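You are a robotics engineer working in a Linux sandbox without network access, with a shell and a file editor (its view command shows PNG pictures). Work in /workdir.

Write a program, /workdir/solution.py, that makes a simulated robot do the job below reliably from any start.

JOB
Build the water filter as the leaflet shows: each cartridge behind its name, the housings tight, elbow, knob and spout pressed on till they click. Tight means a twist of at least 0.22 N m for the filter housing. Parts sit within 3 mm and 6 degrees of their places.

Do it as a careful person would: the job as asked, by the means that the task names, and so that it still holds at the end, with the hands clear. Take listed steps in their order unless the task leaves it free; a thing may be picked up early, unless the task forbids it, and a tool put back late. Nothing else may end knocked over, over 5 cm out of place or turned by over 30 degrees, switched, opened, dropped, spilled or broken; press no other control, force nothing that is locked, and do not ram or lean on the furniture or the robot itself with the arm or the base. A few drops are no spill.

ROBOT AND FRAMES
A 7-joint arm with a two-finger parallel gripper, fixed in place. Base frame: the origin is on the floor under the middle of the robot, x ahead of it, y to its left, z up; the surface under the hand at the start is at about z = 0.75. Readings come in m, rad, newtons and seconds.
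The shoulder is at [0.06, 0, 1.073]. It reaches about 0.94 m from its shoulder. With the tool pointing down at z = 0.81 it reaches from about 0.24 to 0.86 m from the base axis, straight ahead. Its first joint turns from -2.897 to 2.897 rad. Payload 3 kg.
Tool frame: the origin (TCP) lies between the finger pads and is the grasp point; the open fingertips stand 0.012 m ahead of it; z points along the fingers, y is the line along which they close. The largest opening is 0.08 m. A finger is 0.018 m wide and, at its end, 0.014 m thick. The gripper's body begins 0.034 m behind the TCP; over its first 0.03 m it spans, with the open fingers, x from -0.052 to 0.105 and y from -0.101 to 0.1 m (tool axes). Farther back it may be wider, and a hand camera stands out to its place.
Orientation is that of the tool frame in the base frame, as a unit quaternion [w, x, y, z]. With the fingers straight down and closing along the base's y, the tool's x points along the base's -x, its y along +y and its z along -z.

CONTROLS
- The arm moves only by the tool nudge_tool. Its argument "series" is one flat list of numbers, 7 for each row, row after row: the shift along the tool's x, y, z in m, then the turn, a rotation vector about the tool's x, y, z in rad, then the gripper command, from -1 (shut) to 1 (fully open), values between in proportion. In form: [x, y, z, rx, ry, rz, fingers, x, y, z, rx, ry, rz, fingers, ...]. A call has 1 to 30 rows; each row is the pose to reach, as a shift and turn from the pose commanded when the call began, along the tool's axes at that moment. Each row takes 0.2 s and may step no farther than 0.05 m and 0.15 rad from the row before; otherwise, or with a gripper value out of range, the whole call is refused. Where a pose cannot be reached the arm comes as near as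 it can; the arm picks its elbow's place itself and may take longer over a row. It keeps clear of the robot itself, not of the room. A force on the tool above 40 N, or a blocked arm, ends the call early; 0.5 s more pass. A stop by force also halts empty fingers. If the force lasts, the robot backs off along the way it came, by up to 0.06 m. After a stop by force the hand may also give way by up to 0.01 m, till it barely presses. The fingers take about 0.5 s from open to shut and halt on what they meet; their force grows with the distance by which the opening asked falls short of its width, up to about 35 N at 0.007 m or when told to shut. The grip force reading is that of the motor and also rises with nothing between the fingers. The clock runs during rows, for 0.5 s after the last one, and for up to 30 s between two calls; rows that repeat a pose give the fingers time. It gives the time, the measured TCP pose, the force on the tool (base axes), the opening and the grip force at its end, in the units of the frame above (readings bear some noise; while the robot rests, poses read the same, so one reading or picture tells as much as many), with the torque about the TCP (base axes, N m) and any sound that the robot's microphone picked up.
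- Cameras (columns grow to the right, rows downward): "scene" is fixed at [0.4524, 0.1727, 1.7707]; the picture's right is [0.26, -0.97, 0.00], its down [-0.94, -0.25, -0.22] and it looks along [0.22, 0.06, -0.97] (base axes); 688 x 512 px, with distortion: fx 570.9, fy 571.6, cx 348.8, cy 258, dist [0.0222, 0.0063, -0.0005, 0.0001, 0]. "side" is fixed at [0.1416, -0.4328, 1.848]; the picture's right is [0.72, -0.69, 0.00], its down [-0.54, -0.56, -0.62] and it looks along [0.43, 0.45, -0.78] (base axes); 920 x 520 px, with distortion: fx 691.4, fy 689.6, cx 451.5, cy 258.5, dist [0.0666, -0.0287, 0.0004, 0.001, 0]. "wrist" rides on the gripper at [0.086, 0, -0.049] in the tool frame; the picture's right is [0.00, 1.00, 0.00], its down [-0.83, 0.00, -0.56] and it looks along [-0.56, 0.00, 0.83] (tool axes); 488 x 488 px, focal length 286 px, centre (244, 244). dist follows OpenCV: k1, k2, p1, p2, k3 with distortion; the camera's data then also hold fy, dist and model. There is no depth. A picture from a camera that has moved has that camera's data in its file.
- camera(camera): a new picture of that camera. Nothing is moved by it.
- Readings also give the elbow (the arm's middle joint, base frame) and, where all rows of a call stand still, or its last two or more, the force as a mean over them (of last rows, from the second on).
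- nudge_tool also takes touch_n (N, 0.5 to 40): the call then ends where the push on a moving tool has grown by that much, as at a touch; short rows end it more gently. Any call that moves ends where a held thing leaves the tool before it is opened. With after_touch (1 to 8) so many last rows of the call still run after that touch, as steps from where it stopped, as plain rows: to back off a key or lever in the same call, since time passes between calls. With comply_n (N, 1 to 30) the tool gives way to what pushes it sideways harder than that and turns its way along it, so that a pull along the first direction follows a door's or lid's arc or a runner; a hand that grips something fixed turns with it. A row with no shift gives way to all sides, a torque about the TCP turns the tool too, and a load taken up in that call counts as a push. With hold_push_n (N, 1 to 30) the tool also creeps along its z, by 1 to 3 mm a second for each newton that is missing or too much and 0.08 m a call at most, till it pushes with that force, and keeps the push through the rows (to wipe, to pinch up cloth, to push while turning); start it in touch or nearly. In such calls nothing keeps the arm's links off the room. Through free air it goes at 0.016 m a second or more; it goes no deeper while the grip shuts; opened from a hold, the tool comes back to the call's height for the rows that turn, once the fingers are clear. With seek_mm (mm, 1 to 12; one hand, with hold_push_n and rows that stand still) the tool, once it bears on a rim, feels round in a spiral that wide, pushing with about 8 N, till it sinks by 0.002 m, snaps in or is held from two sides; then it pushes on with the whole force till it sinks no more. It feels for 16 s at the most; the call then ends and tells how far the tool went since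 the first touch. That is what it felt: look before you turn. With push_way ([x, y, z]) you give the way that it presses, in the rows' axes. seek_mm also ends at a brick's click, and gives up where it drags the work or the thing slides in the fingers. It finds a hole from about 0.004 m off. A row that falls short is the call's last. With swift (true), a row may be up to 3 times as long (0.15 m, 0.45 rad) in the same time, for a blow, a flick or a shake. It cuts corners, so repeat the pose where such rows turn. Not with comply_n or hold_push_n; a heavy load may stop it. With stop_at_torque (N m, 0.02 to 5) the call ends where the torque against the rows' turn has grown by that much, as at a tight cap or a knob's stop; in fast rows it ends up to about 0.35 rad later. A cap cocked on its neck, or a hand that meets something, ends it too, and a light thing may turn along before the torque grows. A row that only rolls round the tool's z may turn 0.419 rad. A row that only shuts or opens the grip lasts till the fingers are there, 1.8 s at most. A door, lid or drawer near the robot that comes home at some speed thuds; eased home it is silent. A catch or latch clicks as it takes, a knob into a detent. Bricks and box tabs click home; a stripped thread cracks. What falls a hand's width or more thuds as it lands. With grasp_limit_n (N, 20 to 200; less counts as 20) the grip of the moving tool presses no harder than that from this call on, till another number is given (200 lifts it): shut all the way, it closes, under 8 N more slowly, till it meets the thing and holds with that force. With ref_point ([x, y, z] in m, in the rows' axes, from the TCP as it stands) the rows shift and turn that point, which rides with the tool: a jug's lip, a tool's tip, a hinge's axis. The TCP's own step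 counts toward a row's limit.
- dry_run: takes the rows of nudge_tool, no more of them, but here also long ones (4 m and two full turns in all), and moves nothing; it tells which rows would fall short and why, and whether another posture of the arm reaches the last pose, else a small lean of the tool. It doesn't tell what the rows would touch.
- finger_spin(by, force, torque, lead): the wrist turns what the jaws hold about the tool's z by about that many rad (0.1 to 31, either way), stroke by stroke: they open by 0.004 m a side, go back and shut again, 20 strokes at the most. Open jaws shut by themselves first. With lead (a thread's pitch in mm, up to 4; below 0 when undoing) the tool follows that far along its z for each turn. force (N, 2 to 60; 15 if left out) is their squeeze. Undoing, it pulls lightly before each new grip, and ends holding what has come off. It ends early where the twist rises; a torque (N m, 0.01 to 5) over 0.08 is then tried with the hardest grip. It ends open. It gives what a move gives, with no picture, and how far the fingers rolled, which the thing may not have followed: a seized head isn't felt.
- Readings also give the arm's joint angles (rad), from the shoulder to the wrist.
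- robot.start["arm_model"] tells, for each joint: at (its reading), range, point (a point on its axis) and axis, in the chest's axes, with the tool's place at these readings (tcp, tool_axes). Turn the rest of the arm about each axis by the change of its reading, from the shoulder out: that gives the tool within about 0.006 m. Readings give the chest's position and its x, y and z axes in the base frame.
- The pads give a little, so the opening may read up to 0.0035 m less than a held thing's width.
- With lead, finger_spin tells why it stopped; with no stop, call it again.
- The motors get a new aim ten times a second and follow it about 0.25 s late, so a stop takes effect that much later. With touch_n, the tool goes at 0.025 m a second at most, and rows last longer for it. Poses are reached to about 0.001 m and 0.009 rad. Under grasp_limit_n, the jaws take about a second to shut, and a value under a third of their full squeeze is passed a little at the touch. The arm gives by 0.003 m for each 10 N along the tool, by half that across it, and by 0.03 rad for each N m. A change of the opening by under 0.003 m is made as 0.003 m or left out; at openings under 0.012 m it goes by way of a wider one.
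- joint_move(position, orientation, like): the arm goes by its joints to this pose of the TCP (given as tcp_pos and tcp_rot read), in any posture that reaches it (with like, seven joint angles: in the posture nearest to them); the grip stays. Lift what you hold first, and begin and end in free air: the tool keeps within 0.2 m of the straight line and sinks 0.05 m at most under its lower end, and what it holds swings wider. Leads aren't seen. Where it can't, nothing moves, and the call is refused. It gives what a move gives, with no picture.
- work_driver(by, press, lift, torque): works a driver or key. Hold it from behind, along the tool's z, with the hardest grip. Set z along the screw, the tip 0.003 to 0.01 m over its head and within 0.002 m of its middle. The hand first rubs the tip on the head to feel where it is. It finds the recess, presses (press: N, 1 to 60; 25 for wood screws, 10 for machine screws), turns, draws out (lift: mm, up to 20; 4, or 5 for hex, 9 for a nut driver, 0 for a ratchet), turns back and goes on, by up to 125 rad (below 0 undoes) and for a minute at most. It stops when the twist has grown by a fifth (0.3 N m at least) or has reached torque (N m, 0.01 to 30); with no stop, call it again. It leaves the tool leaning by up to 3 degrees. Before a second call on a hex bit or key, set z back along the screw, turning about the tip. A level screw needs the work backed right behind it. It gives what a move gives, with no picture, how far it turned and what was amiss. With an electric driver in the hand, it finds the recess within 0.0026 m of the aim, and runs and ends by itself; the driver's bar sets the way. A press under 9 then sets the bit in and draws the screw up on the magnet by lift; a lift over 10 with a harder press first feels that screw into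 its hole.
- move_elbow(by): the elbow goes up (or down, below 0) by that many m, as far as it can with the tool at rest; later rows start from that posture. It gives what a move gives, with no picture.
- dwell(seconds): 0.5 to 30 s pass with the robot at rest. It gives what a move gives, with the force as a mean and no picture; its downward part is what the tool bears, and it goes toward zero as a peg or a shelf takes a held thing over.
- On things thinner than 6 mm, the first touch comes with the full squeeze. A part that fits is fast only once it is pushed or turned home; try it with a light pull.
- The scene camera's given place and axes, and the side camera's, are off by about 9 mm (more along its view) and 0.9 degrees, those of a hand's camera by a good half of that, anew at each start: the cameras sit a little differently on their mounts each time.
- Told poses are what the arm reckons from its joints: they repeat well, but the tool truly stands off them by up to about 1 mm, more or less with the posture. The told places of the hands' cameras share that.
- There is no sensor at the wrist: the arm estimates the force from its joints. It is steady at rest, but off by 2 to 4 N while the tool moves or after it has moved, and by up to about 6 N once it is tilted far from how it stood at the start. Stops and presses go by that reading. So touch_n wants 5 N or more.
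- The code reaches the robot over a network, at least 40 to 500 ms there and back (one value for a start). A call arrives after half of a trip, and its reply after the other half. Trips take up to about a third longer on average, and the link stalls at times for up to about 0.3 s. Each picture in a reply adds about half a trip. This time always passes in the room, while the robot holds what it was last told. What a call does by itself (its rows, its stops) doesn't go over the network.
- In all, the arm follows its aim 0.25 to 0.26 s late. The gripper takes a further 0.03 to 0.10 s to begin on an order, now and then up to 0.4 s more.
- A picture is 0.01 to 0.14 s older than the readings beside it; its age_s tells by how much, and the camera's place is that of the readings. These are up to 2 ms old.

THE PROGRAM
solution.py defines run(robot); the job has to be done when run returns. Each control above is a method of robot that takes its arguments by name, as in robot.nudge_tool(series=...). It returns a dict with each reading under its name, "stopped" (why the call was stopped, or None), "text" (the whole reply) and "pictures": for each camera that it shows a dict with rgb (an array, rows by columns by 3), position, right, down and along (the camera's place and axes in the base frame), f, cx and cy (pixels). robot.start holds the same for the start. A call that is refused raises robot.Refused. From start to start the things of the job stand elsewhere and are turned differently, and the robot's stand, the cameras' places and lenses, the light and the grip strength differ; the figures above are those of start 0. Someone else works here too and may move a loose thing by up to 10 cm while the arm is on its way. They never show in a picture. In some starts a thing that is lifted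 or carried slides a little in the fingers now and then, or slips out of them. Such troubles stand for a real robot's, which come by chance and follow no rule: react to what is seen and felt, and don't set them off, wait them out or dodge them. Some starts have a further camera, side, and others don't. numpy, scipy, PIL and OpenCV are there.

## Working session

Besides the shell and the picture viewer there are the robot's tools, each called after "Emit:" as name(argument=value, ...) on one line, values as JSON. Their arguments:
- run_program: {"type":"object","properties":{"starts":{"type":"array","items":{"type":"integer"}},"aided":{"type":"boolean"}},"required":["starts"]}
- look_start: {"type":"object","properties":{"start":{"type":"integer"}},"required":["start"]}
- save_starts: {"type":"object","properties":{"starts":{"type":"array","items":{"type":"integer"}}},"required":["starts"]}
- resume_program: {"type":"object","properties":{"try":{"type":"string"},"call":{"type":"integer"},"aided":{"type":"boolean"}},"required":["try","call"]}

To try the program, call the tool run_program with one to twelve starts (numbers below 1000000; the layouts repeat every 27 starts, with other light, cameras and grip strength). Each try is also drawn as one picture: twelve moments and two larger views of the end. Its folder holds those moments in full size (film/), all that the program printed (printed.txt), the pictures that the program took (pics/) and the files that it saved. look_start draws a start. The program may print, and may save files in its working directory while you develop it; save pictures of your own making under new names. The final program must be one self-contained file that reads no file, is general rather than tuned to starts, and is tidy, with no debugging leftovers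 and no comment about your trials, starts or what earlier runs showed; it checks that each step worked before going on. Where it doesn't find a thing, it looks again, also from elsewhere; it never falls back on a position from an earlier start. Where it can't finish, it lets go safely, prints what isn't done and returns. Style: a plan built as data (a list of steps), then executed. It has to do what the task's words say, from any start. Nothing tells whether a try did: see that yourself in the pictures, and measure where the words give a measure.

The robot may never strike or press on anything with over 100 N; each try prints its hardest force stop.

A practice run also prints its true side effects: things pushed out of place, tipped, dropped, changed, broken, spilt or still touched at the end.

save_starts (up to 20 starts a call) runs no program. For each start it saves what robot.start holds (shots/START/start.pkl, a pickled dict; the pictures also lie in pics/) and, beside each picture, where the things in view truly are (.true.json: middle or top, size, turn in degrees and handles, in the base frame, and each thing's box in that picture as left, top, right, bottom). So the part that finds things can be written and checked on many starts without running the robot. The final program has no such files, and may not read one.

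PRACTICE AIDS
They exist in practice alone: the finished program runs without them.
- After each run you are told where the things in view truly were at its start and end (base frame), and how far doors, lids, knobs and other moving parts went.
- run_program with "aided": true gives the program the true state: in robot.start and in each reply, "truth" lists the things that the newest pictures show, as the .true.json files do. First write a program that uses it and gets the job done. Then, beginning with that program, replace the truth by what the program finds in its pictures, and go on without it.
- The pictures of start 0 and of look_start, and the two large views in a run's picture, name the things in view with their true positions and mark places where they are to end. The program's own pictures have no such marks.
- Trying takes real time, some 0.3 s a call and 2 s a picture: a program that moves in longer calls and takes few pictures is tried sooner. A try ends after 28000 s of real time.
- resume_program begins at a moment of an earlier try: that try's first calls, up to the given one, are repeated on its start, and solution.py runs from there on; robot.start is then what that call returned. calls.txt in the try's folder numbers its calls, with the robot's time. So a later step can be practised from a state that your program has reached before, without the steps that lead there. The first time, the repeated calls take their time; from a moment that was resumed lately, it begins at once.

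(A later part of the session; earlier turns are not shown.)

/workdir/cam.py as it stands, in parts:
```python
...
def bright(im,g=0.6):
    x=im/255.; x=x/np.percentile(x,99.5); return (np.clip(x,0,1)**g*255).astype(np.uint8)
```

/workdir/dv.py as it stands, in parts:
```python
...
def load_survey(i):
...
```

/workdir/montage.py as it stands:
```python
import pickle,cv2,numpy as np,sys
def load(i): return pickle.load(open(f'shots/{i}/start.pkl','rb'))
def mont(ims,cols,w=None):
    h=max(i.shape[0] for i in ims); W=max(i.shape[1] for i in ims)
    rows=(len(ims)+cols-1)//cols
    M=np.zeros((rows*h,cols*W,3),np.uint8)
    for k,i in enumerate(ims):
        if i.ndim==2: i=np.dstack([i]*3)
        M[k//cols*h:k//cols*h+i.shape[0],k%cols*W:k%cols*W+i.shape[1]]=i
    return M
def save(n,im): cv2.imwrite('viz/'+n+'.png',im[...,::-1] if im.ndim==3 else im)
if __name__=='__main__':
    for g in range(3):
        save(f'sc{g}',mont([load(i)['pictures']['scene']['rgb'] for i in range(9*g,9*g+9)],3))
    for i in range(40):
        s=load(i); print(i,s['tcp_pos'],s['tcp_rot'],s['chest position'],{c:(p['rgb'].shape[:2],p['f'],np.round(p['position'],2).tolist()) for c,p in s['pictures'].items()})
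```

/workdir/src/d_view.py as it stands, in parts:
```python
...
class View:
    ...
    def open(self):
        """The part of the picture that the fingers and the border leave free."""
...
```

```bash
cd /workdir && cat src/d_view.py src/e_search.py
```

```text
# ---------------------------------------------------------------------------------------------
# Pictures, and what a shape should look like in them
# ---------------------------------------------------------------------------------------------

class Body(NamedTuple):
    """A shape at a pose."""
    shape: Shape
    pose: np.ndarray


class Mount:
    """What is known of a camera's errors: its offset from the told pose, and the room's light."""

    def __init__(self):
        self.offset = np.eye(4)
        self.cast = np.zeros(2)

    def balance(self, views):
        """Takes the colour cast from the green boards."""
        hues = np.vstack([view.hues[view.colours["green"] > 0.5] for view in views])
        if len(hues) > 500:
            self.cast = np.median(hues, 0) - [0, 0.19]
        for view in views:
            del view.colours


def soft(value, threshold, width):
    return 0.5 + 0.5 * np.tanh((value - threshold) / width)


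class View:
    """One picture with its camera, its colours and its edges."""

    def __init__(self, picture, mount, fingers=()):
        self.mount = mount
        self.told = pose_of(picture["position"], Rotation.from_matrix(
            np.c_[picture["right"], picture["down"], picture["along"]]).as_rotvec())
        self.focal = picture["f"]
        self.centre = np.array([picture["cx"], picture["cy"]]) - 0.5
        self.rgb = np.asarray(picture["rgb"], np.float32)
        level = np.log(cv2.GaussianBlur(self.rgb, (0, 0), 0.7) + 20)
        grey = level.mean(2, keepdims=True)
        self.tone = grey + 2 * (level - grey)
        self.fingers = fingers
        self.masked_for, self.mask = None, None

    @property
    def open(self):
        """The part of the picture that the fingers and the border leave free."""
        if self.masked_for is not self.mount.offset:
            self.masked_for, self.mask = self.mount.offset, np.zeros(self.rgb.shape[:2], np.uint8)
            self.mask[3:-3, 3:-3] = 1
            for finger in self.fingers:
                outline = cv2.convexHull(self.project(finger).astype(np.int32))
                cv2.fillConvexPoly(self.mask, outline, 0)
                cv2.polylines(self.mask, [outline], True, 0, 7)
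        return self.mask

    @cached_property
    def hues(self):
        """Red over blue, and green over both, as logarithms."""
        red, green, blue = cv2.split(np.log(cv2.GaussianBlur(self.rgb, (0, 0), 1.0) + 5))
        return np.dstack([red - blue, green - (red + blue) / 2])

    @cached_property
    def colours(self):
        """For each named colour, how well each pixel agrees with it."""
        warmth, greenness = cv2.split(self.hues - np.float32(self.mount.cast))
        blue, warm = soft(-warmth, 0.28, 0.12), soft(warmth, 0.19, 0.06)
        green = soft(greenness, 0.12, 0.04) * (1 - blue) * (1 - soft(warmth, 0.3, 0.1))
        red = warm * soft(-greenness, 0.08, 0.05)
        orange = soft(warmth, 0.7, 0.2) * (1 - red) * soft(-greenness, -0.22, 0.05)
        grit = warm * (1 - red) * (1 - green)
        wood = grit * (1 - soft(warmth, 0.62, 0.12))
        grey = (1 - blue) * (1 - warm) * (1 - green)
        brightness = np.log(cv2.GaussianBlur(self.rgb.mean(2), (0, 0), 1.0) + 5)
        ground = (green + wood) * self.open + 1e-4
        light = ndimage.gaussian_filter(ground * brightness, 16) / ndimage.gaussian_filter(ground, 16)
        pale = soft(brightness - light, -0.03, 0.2)
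        return {"blue": blue, "green": green, "red": red, "orange": orange, "grit": grit,
                "wood": wood, "grey": grey, "white": grey * (0.4 + 0.6 * pale),
                "black": grey * (1 - 0.8 * pale)}

    @cached_property
    def grain(self):
        """The edges as complex numbers: their strength, and twice their direction."""
        rise = cv2.Sobel(self.tone, -1, 1, 0) / 8 + 1j * cv2.Sobel(self.tone, -1, 0, 1) / 8
        grain = -(rise ** 2).sum(2) / ((abs(rise) ** 2).sum(2) + 0.06 ** 2)
        return ndimage.gaussian_filter(grain, 0.7).astype(np.complex64)

    @property
    def camera(self):
        return self.told @ self.mount.offset

    @property
    def eye(self):
        return self.camera[:3, 3]

    def project(self, points):
        camera = self.camera
        local = (points - camera[:3, 3]) @ camera[:3, :3]
        return self.centre + self.focal * local[..., :2] / np.maximum(local[..., 2:], 1e-3)

    def onto_level(self, pixels, height):
        rays = np.c_[(pixels - self.centre) / self.focal, np.ones(len(pixels))]
        rays = rays @ self.camera[:3, :3].T
        return self.eye + rays * (height - self.eye[2]) / np.minimum(rays[:, 2:], -1e-3)

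    def index(self, pixels):
        """Where pixels lie in a flattened picture; those outside it go to its closed border."""
        rows, columns = self.rgb.shape[:2]
        return (np.clip(pixels[..., 1] + 0.5, 0, rows - 1).astype(np.int32) * columns
                + np.clip(pixels[..., 0] + 0.5, 0, columns - 1).astype(np.int32))

    def cover(self, bodies):
        """Which pixels the bodies take up."""
        covered = np.zeros(self.rgb.shape[:2], np.uint8)
        for shape, pose in bodies:
            covered.ravel()[self.index(self.project(placed(pose, shape.skin)))] = 1
        return cv2.morphologyEx(covered, cv2.MORPH_CLOSE, np.ones((5, 5), np.uint8))

    def shows(self, points):
        return self.open.ravel()[self.index(self.project(points))] > 0

    def directions(self, points, tangents):
        """Pixels of points, and the picture's unit vectors along their tangents."""
        pixels = self.project(points)
        return pixels, unit(self.project(points + 1e-4 * tangents) - pixels)


def contour(body, eye):
    """Points and tangents of a body's rims and of its sides as seen from the eye."""
    shape = body.shape
    centres, axes, radii = shape.sides[:, :3], shape.sides[:, 3:6], shape.sides[:, 6:]
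    toward = placed(np.linalg.inv(body.pose), eye[None]) - centres
    toward -= (toward * axes).sum(1, keepdims=True) * axes
    near = np.minimum(radii / (length(toward)[:, None] + 1e-9), 1)
    toward = unit(toward)
    aside = np.cross(axes, toward) * np.sqrt(1 - near ** 2)
    points = np.vstack([shape.rims[:, :3], centres + radii * (near * toward + aside),
                        centres + radii * (near * toward - aside)])
    return placed(body.pose, points), np.vstack([shape.rims[:, 3:], axes, axes]) @ body.pose[:3, :3].T


def hidden(points, eye, bodies):
    """Which points lie behind or inside the bodies."""
    covered = np.zeros(len(points), bool)
    sight = eye - points
    for shape, pose in bodies:
        middle = placed(pose, shape.middle[None])
        near = length(np.cross(middle - points, unit(sight))) < shape.size
        near &= ~covered
        if not near.any():
            continue
        start, way = (points[near] - pose[:3, 3]) @ pose[:3, :3], sight[near] @ pose[:3, :3] + 1e-9
        ends, axes, spans, radii = (shape.solids[:, :3], shape.solids[:, 3:6],
                                    shape.solids[:, 6], shape.solids[:, 7] - 0.3 * MM)
        along, climb = start @ axes.T - (ends * axes).sum(1), way @ axes.T + 1e-12
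        a = (way ** 2).sum(1)[:, None] - climb ** 2 + 1e-12
        b = (start * way).sum(1)[:, None] - way @ ends.T - along * climb
        c = ((start[:, None] - ends) ** 2).sum(2) - along ** 2 - radii ** 2
        root = np.sqrt(np.maximum(b * b - a * c, 0))
        low, high = (0.1 * MM - along) / climb, (spans - 0.1 * MM - along) / climb
        enter = np.maximum((-b - root) / a, np.minimum(low, high))
        leave = np.minimum((-b + root) / a, np.maximum(low, high))
        hit = (np.minimum(leave, 1) > np.maximum(enter, 0)).any(1)
        if shape.slab is not None:
            corner = shape.slab - 0.035 * shape.slab[2]
            low, high = (corner * [-1, -1, 0] - start) / way, (corner - start) / way
            hit |= np.maximum(low, high).min(1) > np.maximum(np.minimum(low, high).max(1), 0)
        covered[near] = hit
    return covered


# ---------------------------------------------------------------------------------------------
# Fitting shapes to edges
# ---------------------------------------------------------------------------------------------

class Guess:
    """Bodies that move as one, and how far they may shift and turn along a pivot's axes."""

    def __init__(self, bodies, pivot, doubt):
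        self.start, self.pivot, self.doubt = bodies, pivot, np.array(doubt, float)
        self.change = np.zeros(6)
        self.spread = self.doubt
        self.support = 0.0
        self.seen = 0.0

    @property
    def motion(self):
        return self.pivot @ pose_of(self.change[:3], self.change[3:]) @ np.linalg.inv(self.pivot)

    @property
    def bodies(self):
        motion = self.motion
        return [Body(shape, motion @ pose) for shape, pose in self.start]

    @property
    def pose(self):
        return self.motion @ self.start[0].pose


def edges_across(view, pixels, along, steps):
    """How surely there is an edge at each step across each contour point."""
    across = along[:, ::-1] * [-1, 1]
    line = pixels[:, None] + steps[:, None] * across[:, None]
    rise = sum(side * cv2.remap(view.tone, np.float32(line + (side * 0.6 * across + k * along)[:, None]),
                                None, cv2.INTER_LINEAR, borderMode=cv2.BORDER_REPLICATE)
               for side in (-1, 1) for k in (-1.2, 0, 1.2))
    strength = length(rise) / 3
    peak = np.zeros_like(strength)
    peak[:, 1:-1] = (strength[:, 1:-1] >= strength[:, :-2]) & (strength[:, 1:-1] > strength[:, 2:])
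    return peak * strength ** 2 / (strength ** 2 + 0.08 ** 2)


def fit(views, guesses, others=(), blur=4.0, mount=None):
    """Moves the guesses, and the camera's mount if given, until their contours lie on edges."""
    guesses = list(guesses)
    doubts = [guess.doubt for guess in guesses] + [[6 * MM] * 3 + [0.7 * DEG] * 3] * bool(mount)
    stiffness = np.concatenate(doubts) ** -2.0
    for blur in [b for b in (8, 6, 4, 3, 2, 1.5, 1, 0.8, 0.8) if b <= blur]:
        steps = np.arange(-3 * blur - 1, 3 * blur + 1.01, 0.25)
        moving = [guess.bodies for guess in guesses]
        everything = [*others, *sum(moving, [])]
        slopes, edges, owners, possible = [], [], [], np.zeros(len(guesses))
        for view in views:
            for number, (guess, bodies) in enumerate(zip(guesses, moving)):
                points, tangents = map(np.vstack, zip(*(contour(b, view.eye) for b in bodies)))
                possible[number] += len(points)
                keep = view.shows(points)
                keep[keep] = ~hidden(points[keep], view.eye, everything)
                if not keep.any():
                    continue
                points, camera = points[keep], view.camera
                pixels, along = view.directions(points, tangents[keep])
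                local, across = (points - view.eye) @ camera[:3, :3], along[:, ::-1] * [-1, 1]
                pull = np.c_[across, -(across * local[:, :2]).sum(1) / local[:, 2]]
                pull *= view.focal / local[:, 2:]
                own = pull @ camera[:3, :3].T @ guess.pivot[:3, :3]
                lever = (points - guess.pivot[:3, 3]) @ guess.pivot[:3, :3] - guess.change[:3]
                slope = np.zeros((len(points), len(stiffness)))
                slope[:, 6 * number:6 * number + 6] = np.c_[own, np.cross(lever, own)]
                if mount:
                    slope[:, -6:] = -np.c_[pull, np.cross(local, pull)]
                slopes.append(slope)
                edges.append(edges_across(view, pixels, along, steps))
                owners.append(np.full(len(points), number))
        if not slopes:
            return
        slopes, edges, owners = map(np.concatenate, (slopes, edges, owners))
        state = np.concatenate([guess.change for guess in guesses] + (
            [mount.offset[:3, 3], turn_of(mount.offset)] if mount else []))
        step = np.zeros(len(state))
        for _ in range(10):
            weights = edges * np.exp(-0.5 * ((steps - (slopes @ step)[:, None]) / blur) ** 2)
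            total = weights.sum(1)
            trust = total / (total + 0.15)
            weighted = slopes.T * trust / (2 * blur ** 2)
            certainty = weighted @ slopes + np.diag(stiffness)
            step = np.linalg.solve(certainty, weighted @ (weights @ steps / (total + 1e-9))
                                   - stiffness * state)
        state += step
        spreads = np.sqrt(np.diag(np.linalg.inv(certainty)))
        for number, guess in enumerate(guesses):
            own, mine = slice(6 * number, 6 * number + 6), owners == number
            guess.change, guess.spread = state[own], spreads[own]
            guess.support = float(np.minimum(total[mine], 1).mean()) if mine.any() else 0.0
            guess.seen = mine.sum() / possible[number]
        if mount:
            mount.offset = pose_of(state[-6:-3], state[-3:])


# ---------------------------------------------------------------------------------------------
# Searching pictures for a thing
# ---------------------------------------------------------------------------------------------

def some(points, most):
    return points[np.linspace(0, len(points) - 1, min(most, len(points))).astype(int)]


class Evidence:
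    """What a view says for or against a thing, leaving out what known things explain."""

    def __init__(self, view, known=(), plate=()):
        self.view = view
        self.free = np.float32(view.open * (1 - view.cover(known))).ravel()
        on_plate = view.cover(plate).ravel()
        colours = {name: picture.ravel() for name, picture in view.colours.items()}
        self.ground = self.free * (colours["green"] + colours["wood"] + on_plate * colours["grey"])
        self.colours = {name: self.free * picture * (1 - 0.5 * on_plate * (name in GREYS))
                        for name, picture in colours.items()}
        self.grain = self.free * view.grain.ravel()

    def tally(self, bodies, offsets, most):
        """For the bodies at each offset: agreement, pixels seen and pixels tried, of their
        colour, of the ground around them and of their edges."""
        view, eye = self.view, self.view.eye - offsets.mean(0)
        camera = view.camera
        moved = np.float32(offsets @ camera[:3, :3])[:, None]

        def pixels(points):
            local = moved + np.float32((points - camera[:3, 3]) @ camera[:3, :3])
            return view.index(np.float32(view.centre) + view.focal * local[..., :2] / local[..., 2:])

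        def row(agreement, where):
            return agreement, self.free[where].sum(1), np.full(len(offsets), where.shape[1])

        coat = np.vstack([placed(pose, shape.coat) for shape, pose in bodies])
        names = np.concatenate([shape.coat_colour for shape, _ in bodies])
        chosen = some(np.arange(len(coat)), 4 * most)
        chosen = some(chosen[~hidden(coat[chosen] + 2 * MM * unit(eye - coat[chosen]), eye, bodies)
                             & hidden(coat[chosen] - 0.2 * unit(eye - coat[chosen])
                                      + 0 * MM, eye, bodies)], most)
        inside, names = pixels(coat[chosen]), names[chosen]
        colour = sum((self.colours[name][inside[:, names == name]].sum(1) for name in set(names)),
                     np.zeros(len(offsets)))

        points, tangents = map(np.vstack, zip(*(contour(body, eye) for body in bodies)))
        chosen = some(np.flatnonzero(~hidden(points, eye, bodies)), 2 * most)
        points, tangents = points[chosen], tangents[chosen]
        along = view.directions(points + offsets.mean(0), tangents)[1] @ [1, 1j]
        edge = pixels(points)

        aside = 4 * MM * unit(np.cross(tangents, eye - points))
        around = np.vstack([points + aside, points - aside])
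        around = pixels(some(around[~hidden(around + 0.2 * unit(around - eye), eye, bodies)], most))
        ground = self.ground - self.colours["green"] if "green" in names else self.ground
        return np.array([row(colour, inside), row(ground[around].sum(1), around),
                         row((self.grain[edge] * np.complex64(along.conj() ** 2)).real.sum(1), edge)])


GREYS = ("grey", "white", "black")


def likeness(evidence, bodies, offsets=np.zeros((1, 3)), most=120):
    """How much the pictures look like the bodies at each offset, from about 0 to 1."""
    middle = placed(bodies[0].pose, bodies[0].shape.middle[None]) + offsets
    tallies = [each.tally(bodies, offsets, most) for each in evidence
               if length(each.view.project(middle) - each.view.centre).min() < 1.2 * each.view.focal]
    if not tallies:
        return np.zeros(len(offsets))
    agreement, seen, tried = np.swapaxes(tallies, 0, 2)
    colour, ground, edges = agreement.sum(1) / np.maximum(seen.sum(1), 0.6 * tried.mean(1) + 1e-6)
    return 0.5 * colour * (0.3 + 0.7 * ground) + 0.5 * edges * (0.3 + 0.7 * colour)


def candidates(evidence, bodies, stances, places, count):
    """The best few poses for bodies (given in their own frame), of stances moved to places."""
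    shape = bodies[0].shape
    anchor = shape.coat[len(shape.coat) // 2]
    found = []
    for stance in stances:
        pass
    return found
```

```bash
cd /workdir && cat dv.py exp.py pr.py mp.py; ls runs* 2>/dev/null | head -30
```

```text
import pickle,glob,time,sys,os
exec(''.join(open(f'/workdir/src/{f}').read() for f in sorted(os.listdir('/workdir/src')) if f.endswith('.py')))
from montage import mont,save
from cam import bright
np.set_printoptions(precision=3,suppress=True,linewidth=170)
def surveys(): return {int(f.split('start')[1].split('/')[0]):f for f in sorted(glob.glob('/workdir/runs/01[01]*/survey.pkl'))}
def load_survey(i):
    d=pickle.load(open(surveys()[i],'rb')); mount=Mount(); views=[]; T={}
    for l in d['log']:
        p=l['pic']; p['rgb']=cv2.imdecode(p['rgb'],1)
        for t in l['truth'] or []: T[t['name'],tuple(np.round(t['centre'],2))]=t
        if l['cam']=='wrist':
            F=finger_points(l['tool'][None],l['width'])[0]; views.append(View(p,mount,np.split(F,2)))
    d['start']['pictures']['scene']['rgb']=cv2.imdecode(d['start']['pictures']['scene']['rgb'],1)
    return d,mount,views,list(T.values())
def draw(view,bodies,others=(),sc=1,crop=False,g=0.7):
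    P=[contour(b,view.eye)[0] for b in bodies]
    im=bright(view.rgb,g); lo=np.zeros(2,int)
    if P:
        P=np.vstack(P); P=P[view.shows(P)&~hidden(P,view.eye,[*bodies,*others])]; uv=view.project(P)
    else: uv=np.zeros((0,2))
    if crop and len(uv):
        lo=np.maximum(uv.min(0)-14,0).astype(int); hi=np.minimum(uv.max(0)+14,488).astype(int); sc=crop/(hi-lo).max(); im=im[lo[1]:hi[1],lo[0]:hi[0]]
    im=cv2.resize(im,None,fx=sc,fy=sc,interpolation=cv2.INTER_CUBIC)
    for u in (uv-lo+0.5)*sc-0.5: cv2.circle(im,(int(u[0]*8),int(u[1]*8)),7,(255,255,0),-1,cv2.LINE_AA,3)
    return im
def tpose(t,z=None): return pose_of((*t['centre'][:2],t['foot_top_z'][0] if z is None else z),t['yaw']*DEG*Z)

import pickle
CAMERA = np.array([0.086, 0, -0.049]); CAMERA_AXIS = unit(np.array([-0.563, 0, 0.826]))
def aim(target, distance, spin, lean):
    tool = turned(Z, spin) @ turned(Y, lean) @ DOWNWARD
    return shifted(tool, target - tool[:3,:3] @ (CAMERA + distance * CAMERA_AXIS))
def run(robot):
    arm = Arm(robot); log=[]
    def snap(cam='wrist'):
        r = robot.camera(camera=cam); p=dict(r['pictures'][cam]); p['rgb']=cv2.imencode('.png',p['rgb'])[1]
        log.append(dict(cam=cam,pic=p,tool=arm.pose,width=arm.width,truth=r.get('truth')))
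    p = robot.start['pictures']['scene']
    L = np.log(cv2.GaussianBlur(p['rgb'].astype(np.float32),(0,0),2)+8)
    g = (L[...,1]-L[...,0]>0.05)&(L[...,1]-L[...,2]>0.05)
    g = ndimage.binary_opening(g,iterations=3)
    v,u = np.nonzero(g); d = np.outer((u-p['cx'])/p['f'],p['right'])+np.outer((v-p['cy'])/p['f'],p['down'])+p['along']
    P = p['position']+d*((TABLE-p['position'][2])/d[:,2:])
    az = arm.linkage.azimuth(P); lo,hi = np.percentile(az,[3,97]); print(lo/DEG,hi/DEG,len(az))
    blanket = Relief(np.array([[0,0,0.]]),floor=0.95)
    mid=(lo+hi)/2
    for a in np.linspace(lo+0.12,hi-0.12,5):
        r = (np.percentile((P-[0.06,0,0])@heading(mid),[3,97]).mean()+0.04)/np.cos(a-mid)
        t = aim(np.r_[0.06,0,TABLE]+r*heading(a),0.39,mid+0.5*(a-mid),0.25)
        arm.travel(arm.within_reach(t),blanket); snap(); pass
    b = [t for l in log for t in l['truth'] if t['name']=='filter base'][0]; c=np.array(b['centre'])
    for spin,lean,dist in ((-1.5,0.25,0.27),(0,0.0,0.33),(1.5,0.25,0.27),(2.9,0.5,0.27)):
        t = aim(c,dist,mid+spin,lean)
        arm.travel(arm.within_reach(t),blanket); snap(); pass
    arm.travel(pose_of(np.r_[0.06,0,1.1]+0.3*heading(mid))@turned(Z,mid)@DOWNWARD,blanket); snap('scene')
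    s=dict(robot.start); s['pictures']={'scene':dict(p,rgb=cv2.imencode('.png',p['rgb'])[1])}
    pickle.dump(dict(start=s,log=log),open('survey.pkl','wb'))
import re,sys,glob
L=open(glob.glob(f'runs/{sys.argv[1]}*/printed.txt')[0]).read().split('\n')
out=['']
for l in L:
    l=re.sub(r"'mean force: \[[^\]]*\]',? ?",'',l); l=re.sub(r"'stops so far[^']*'",'',l); l=re.sub(r'T=\[[^\]]*\] ','',l); l=l.replace('[]','')
    l=re.sub(r'\], \[0\.0\d+, 0\.0\d+, 0\.\d+\]',']',l); l=re.sub(r't=\S+ ','',l); l=re.sub(r'ff=\S+ ','',l)
    if l.startswith('    '): out[-1]+=' |'+l.strip()
    else: out.append(l) 
print('\n'.join(out))
import sys,glob,cv2,numpy as np
from montage import mont
def pics(run,cam='wrist'):
    return sorted(glob.glob(f'runs/{run}*/pics/*_{cam}.png'))
if __name__=='__main__':
    fs=pics(sys.argv[1]); a,b=int(sys.argv[2]),int(sys.argv[3]); sc=float(sys.argv[4]) if len(sys.argv)>4 else 1; cols=int(sys.argv[5]) if len(sys.argv)>5 else 3
    ims=[]
    for f in fs[a:b]:
        im=cv2.resize(cv2.imread(f),None,fx=sc,fy=sc,interpolation=cv2.INTER_CUBIC)
        cv2.putText(im,f.split('/')[-1][:3],(5,20),0,0.6,(0,255,255),2); ims.append(im)
    cv2.imwrite('viz/m.png',mont(ims,cols))
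003_start5
004_start0
005_start1
006_start1
007_start14
008_start1
009_start1
010_start0
010_start5
011_start10
011_start12
011_start13
011_start14
011_start16
011_start2
011_start20
011_start22
011_start25
011_start3
011_start4
011_start7
```

View /workdir/start0/pics/000_scene.png

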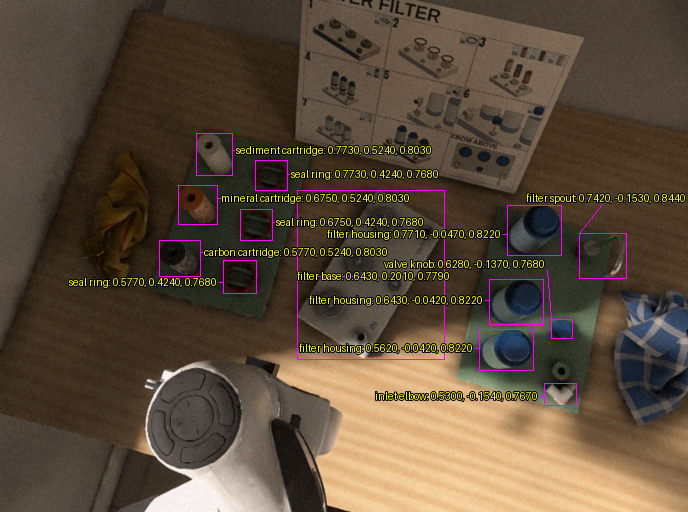

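```bash
cd /workdir && cat > t5.py <<'E'
from dv import *
d,mount,views,T=load_survey(14)
for t in T: print(t)
cv2.imwrite('viz/m.png',mont([cv2.cvtColor(np.uint8(bright(v.rgb,0.8)),cv2.COLOR_RGB2BGR) for v in views[:6]],3))
E
python t5.py | cut -c1-330; cat montage.py; ls runs/011_start14 runs/011_start14/film
```

```text
{'name': 'filter base', 'centre': [0.609, -0.297, 0.779], 'size': [0.27, 0.14, 0.058], 'yaw': 141.0, 'tilt': 0, 'foot_top_z': [0.75, 0.808]}
{'name': 'seal ring', 'centre': [0.678, -0.099, 0.768], 'size': [0.058, 0.058, 0.004], 'yaw': 50.0, 'tilt': 0, 'foot_top_z': [0.766, 0.77]}
{'name': 'sediment cartridge', 'centre': [0.888, -0.127, 0.803], 'size': [0.042, 0.042, 0.09], 'yaw': 0.0, 'tilt': 0, 'foot_top_z': [0.758, 0.848]}
{'name': 'seal ring', 'centre': [0.754, -0.162, 0.768], 'size': [0.058, 0.058, 0.004], 'yaw': 50.0, 'tilt': 0, 'foot_top_z': [0.766, 0.77]}
{'name': 'carbon cartridge', 'centre': [0.742, -0.022, 0.803], 'size': [0.042, 0.042, 0.09], 'yaw': 50.0, 'tilt': 0, 'foot_top_z': [0.758, 0.848]}
{'name': 'seal ring', 'centre': [0.829, -0.225, 0.768], 'size': [0.058, 0.058, 0.004], 'yaw': 50.0, 'tilt': 0, 'foot_top_z': [0.766, 0.77]}
{'name': 'mineral cartridge', 'centre': [0.818, -0.085, 0.803], 'size': [0.042, 0.042, 0.09], 'yaw': 50.0, 'tilt': 0, 'foot_top_z': [0.758, 0.848]}
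{'name': 'filter housing', 'centre': [0.354, -0.408, 0.822], 'size': [0.059, 0.058, 0.128], 'yaw': 52.0, 'tilt': 0, 'foot_top_z': [0.758, 0.886]}
{'name': 'filter housing', 'centre': [0.431, -0.469, 0.822], 'size': [0.059, 0.058, 0.128], 'yaw': 52.0, 'tilt': 0, 'foot_top_z': [0.758, 0.886]}
{'name': 'filter housing', 'centre': [0.524, -0.523, 0.822], 'size': [0.059, 0.058, 0.128], 'yaw': -165.0, 'tilt': 0, 'foot_top_z': [0.758, 0.886]}
{'name': 'inlet elbow', 'centre': [0.28, -0.471, 0.767], 'size': [0.019, 0.04, 0.04], 'yaw': 174.0, 'tilt': 90, 'foot_top_z': [0.756, 0.778]}
{'name': 'valve knob', 'centre': [0.357, -0.545, 0.768], 'size': [0.03, 0.03, 0.02], 'yaw': 52.0, 'tilt': 0, 'foot_top_z': [0.758, 0.778]}
{'name': 'filter spout', 'centre': [0.446, -0.628, 0.763], 'size': [0.026, 0.079, 0.17], 'yaw': -87.0, 'tilt': 90, 'foot_top_z': [0.75, 0.776]}
{'name': 'housing board', 'centre': [0.402, -0.506, 0.762], 'size': [0.21, 0.32, 0.024], 'yaw': -128.0, 'tilt': 0, 'foot_top_z': [0.75, 0.774]}
{'name': 'checked towel', 'centre': [0.251, -0.675, 0.773], 'corners': [[0.154, -0.558, 0.766], [0.148, -0.626, 0.776], [0.269, -0.754, 0.76], [0.351, -0.674, 0.756]], 'top_z': 0.83, 'own_corners': [[0.258, -0.674, 0.751], [0.351, -0.674, 0.756], [0.23, -0.646, 0.78], [0.174, -0.566, 0.751]], 'lies_open': 0.2}
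{'name': 'filter leaflet', 'centre': [0.815, -0.526, 0.883], 'size': [0.42, 0.193, 0.265], 'yaw': -134.0, 'tilt': 0, 'foot_top_z': [0.75, 1.015]}
{'name': 'cartridge board', 'centre': [0.784, -0.125, 0.758], 'size': [0.21, 0.32, 0.016], 'yaw': -130.0, 'tilt': 0, 'foot_top_z': [0.75, 0.766]}
{'name': 'napkin', 'centre': [0.905, 0.033, 0.77], 'corners': [[0.807, 0.092, 0.77], [1.019, -0.052, 0.756], [1.028, -0.039, 0.762], [0.883, 0.107, 0.787]], 'top_z': 0.814, 'own_corners': [[0.908, 0.001, 0.751], [0.807, 0.092, 0.77], [0.861, 0.104, 0.814], [1.019, -0.052, 0.756]], 'lies_open': 0.21}
import pickle,cv2,numpy as np,sys
def load(i): return pickle.load(open(f'shots/{i}/start.pkl','rb'))
def mont(ims,cols,w=None):
    h=max(i.shape[0] for i in ims); W=max(i.shape[1] for i in ims)
    rows=(len(ims)+cols-1)//cols
    M=np.zeros((rows*h,cols*W,3),np.uint8)
    for k,i in enumerate(ims):
        if i.ndim==2: i=np.dstack([i]*3)
        M[k//cols*h:k//cols*h+i.shape[0],k%cols*W:k%cols*W+i.shape[1]]=i
    return M
def save(n,im): cv2.imwrite('viz/'+n+'.png',im[...,::-1] if im.ndim==3 else im)
if __name__=='__main__':
    for g in range(3):
        save(f'sc{g}',mont([load(i)['pictures']['scene']['rgb'] for i in range(9*g,9*g+9)],3))
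    for i in range(40):
        s=load(i); print(i,s['tcp_pos'],s['tcp_rot'],s['chest position'],{c:(p['rgb'].shape[:2],p['f'],np.round(p['position'],2).tolist()) for c,p in s['pictures'].items()})
runs/011_start14:
calls.txt
film
film.png
pics
printed.txt
solution.py
survey.pkl

runs/011_start14/film:
00_0s.png
01_7s.png
02_12s.png
03_20s.png
04_25s.png
05_32s.png
06_50s.png
07_58s.png
08_66s.png
09_71s.png
10_72s.png
11_72s.png
```

View /workdir/viz/m.png

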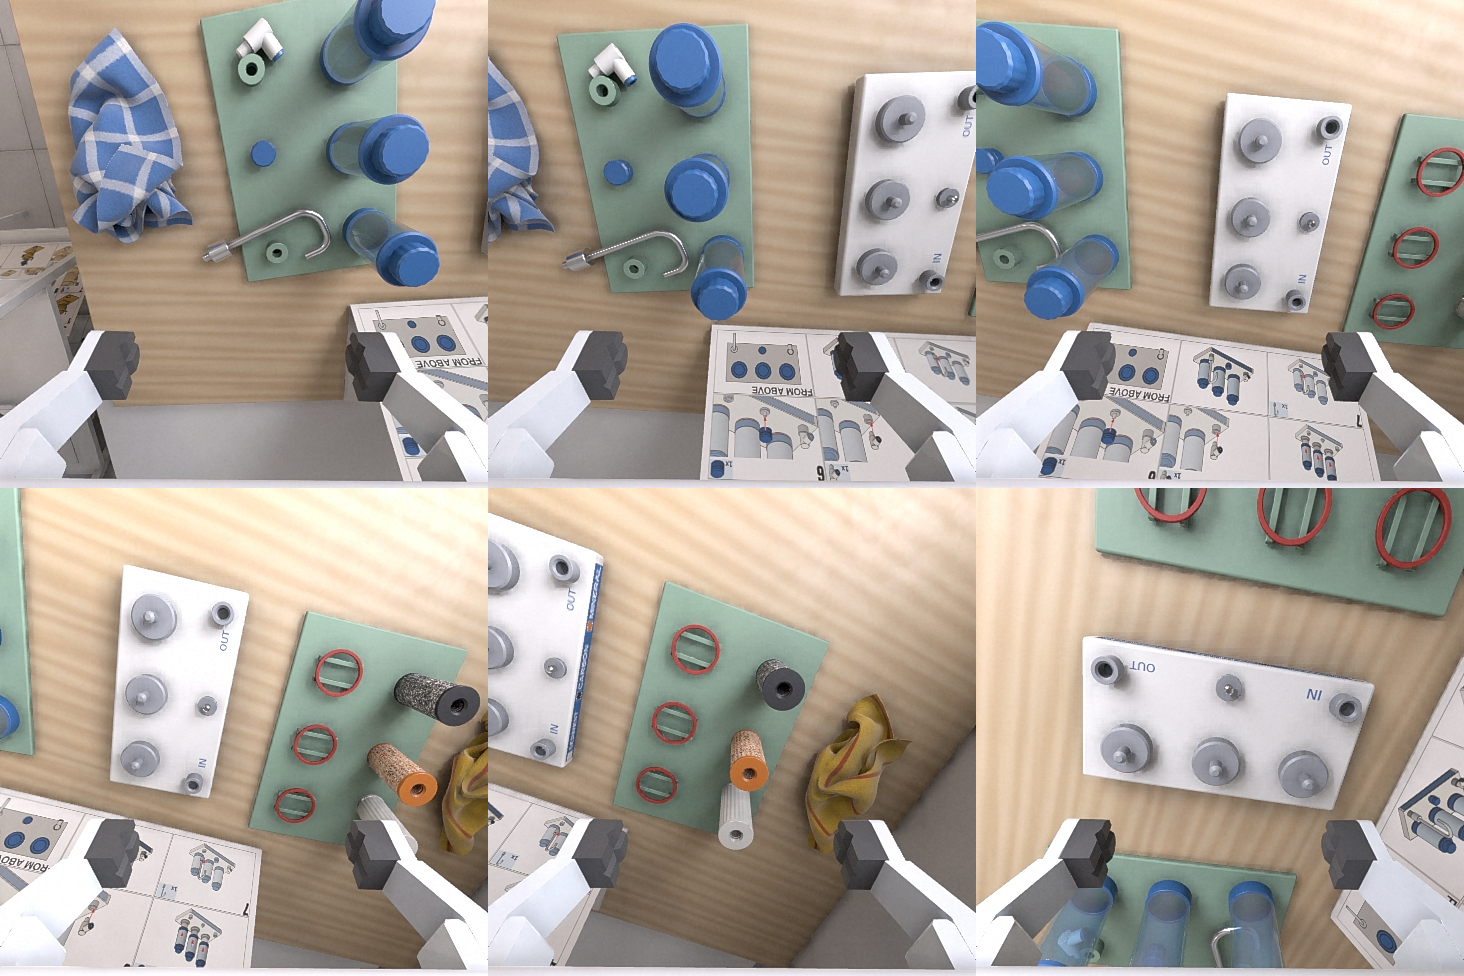

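```bash
cd /workdir && cat > t5.py <<'E'
import json,glob
for i in range(27):
    T={}
    for f in glob.glob(f'shots/{i}/pics/*.true.json'):
        j=json.load(open(f))
        for t in (j if isinstance(j,list) else j.get('things',j)): T[t['name'],tuple(t['centre'])]=t
    odd=[(t['name'].split()[-1],t['tilt'],t['foot_top_z'][0]) for t in T.values() if t.get('tilt',0)>5 ]
    b=[t for t in T.values() if t['name']=='filter base'][0]
    print(i,len(T),b['centre'][:2],b['yaw'],odd,[ (t['name'][:4],t['centre'][:2],t['yaw']) for t in T.values() if 'board' in t['name']])
E
python t5.py; python - <<'E'
import json,glob
print(open(glob.glob('/workdir/shots/3/pics/*scene*.true.json')[0]).read()[:700])
E
```

```text
0 13 [0.643, 0.201] -17.0 [('elbow', 90, 0.756)] []
1 14 [0.642, 0.096] -32.0 [] [('cart', [0.671, 0.366], -88.0)]
2 15 [0.66, 0.139] 15.0 [('elbow', 90, 0.756)] [('hous', [0.719, -0.143], -93.0)]
3 15 [0.66, 0.09] 157.0 [('elbow', 90, 0.756)] [('cart', [0.675, 0.372], -90.0)]
4 14 [0.616, 0.14] -44.0 [('elbow', 90, 0.756)] [('hous', [0.651, -0.147], -86.0)]
5 14 [0.47, 0.528] 3.0 [('spout', 94, 0.748)] [('hous', [0.671, 0.322], -40.0)]
6 14 [0.679, 0.069] -22.0 [] [('cart', [0.675, 0.372], -90.0)]
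7 14 [0.778, 0.045] 79.0 [('spout', 94, 0.75)] [('hous', [0.71, -0.237], -89.0)]
8 13 [0.74, 0.041] -97.0 [] []
9 14 [0.716, 0.148] -106.0 [] [('hous', [0.658, -0.136], -91.0)]
10 14 [0.613, -0.014] 176.0 [('elbow', 90, 0.756)] [('hous', [0.668, -0.224], -91.0)]
11 14 [0.608, -0.023] -162.0 [] [('hous', [0.659, -0.271], -95.0)]
12 15 [0.61, 0.037] 93.0 [('spout', 90, 0.75)] [('hous', [0.675, -0.228], -90.0), ('cart', [0.654, 0.327], -87.0)]
13 13 [0.726, 0.099] -177.0 [('spout', 94, 0.748)] []
14 13 [0.609, -0.297] 141.0 [('elbow', 90, 0.756), ('spout', 90, 0.75)] []
15 14 [0.626, 0.127] -170.0 [] [('cart', [0.648, 0.362], -83.0)]
16 13 [0.674, 0.143] 1.0 [('spout', 90, 0.75)] []
17 13 [0.647, 0.001] -133.0 [] []
18 14 [0.683, -0.011] -8.0 [] [('hous', [0.708, -0.272], -90.0)]
19 14 [0.499, 0.549] -44.0 [] [('hous', [0.672, 0.313], -48.0)]
20 15 [0.688, 0.096] -171.0 [('elbow', 180, 0.75)] [('hous', [0.667, -0.124], -91.0)]
21 15 [0.637, 0.053] -177.0 [] [('cart', [0.662, 0.375], -83.0)]
22 14 [0.628, 0.048] 11.0 [('spout', 94, 0.75)] [('cart', [0.675, 0.322], -90.0)]
23 13 [0.679, 0.043] 8.0 [] []
24 15 [0.669, 0.051] -160.0 [] [('cart', [0.653, 0.327], -88.0)]
25 13 [0.691, 0.003] 179.0 [('spout', 94, 0.75)] []
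26 13 [0.702, 0.129] 177.0 [] []
{"time_s": 0.0, "things": [{"name": "filter base", "centre": [0.66, 0.09, 0.779], "size": [0.27, 0.14, 0.058], "yaw": 157.0, "tilt": 0, "foot_top_z": [0.75, 0.808], "box": [307, 173, 450, 362]}, {"name": "seal ring", "centre": [0.577, 0.324, 0.768], "size": [0.058, 0.058, 0.004], "yaw": 90.0, "tilt": 0, "foot_top_z": [0.766, 0.77], "box": [208, 305, 247, 344]}, {"name": "sediment cartridge", "centre": [0.773, 0.424, 0.803], "size": [0.042, 0.042, 0.09], "yaw": 90.0, "tilt": 0, "foot_top_z": [0.758, 0.848], "box": [136, 172, 179, 221]}, {"name": "seal ring", "centre": [0.675, 0.324, 0.768], "size": [0.058, 0.058, 0.004], "yaw": 90.0, "tilt": 0, "foot_top_z": [0.766, 0.77], "box": [209, 244, 2
```

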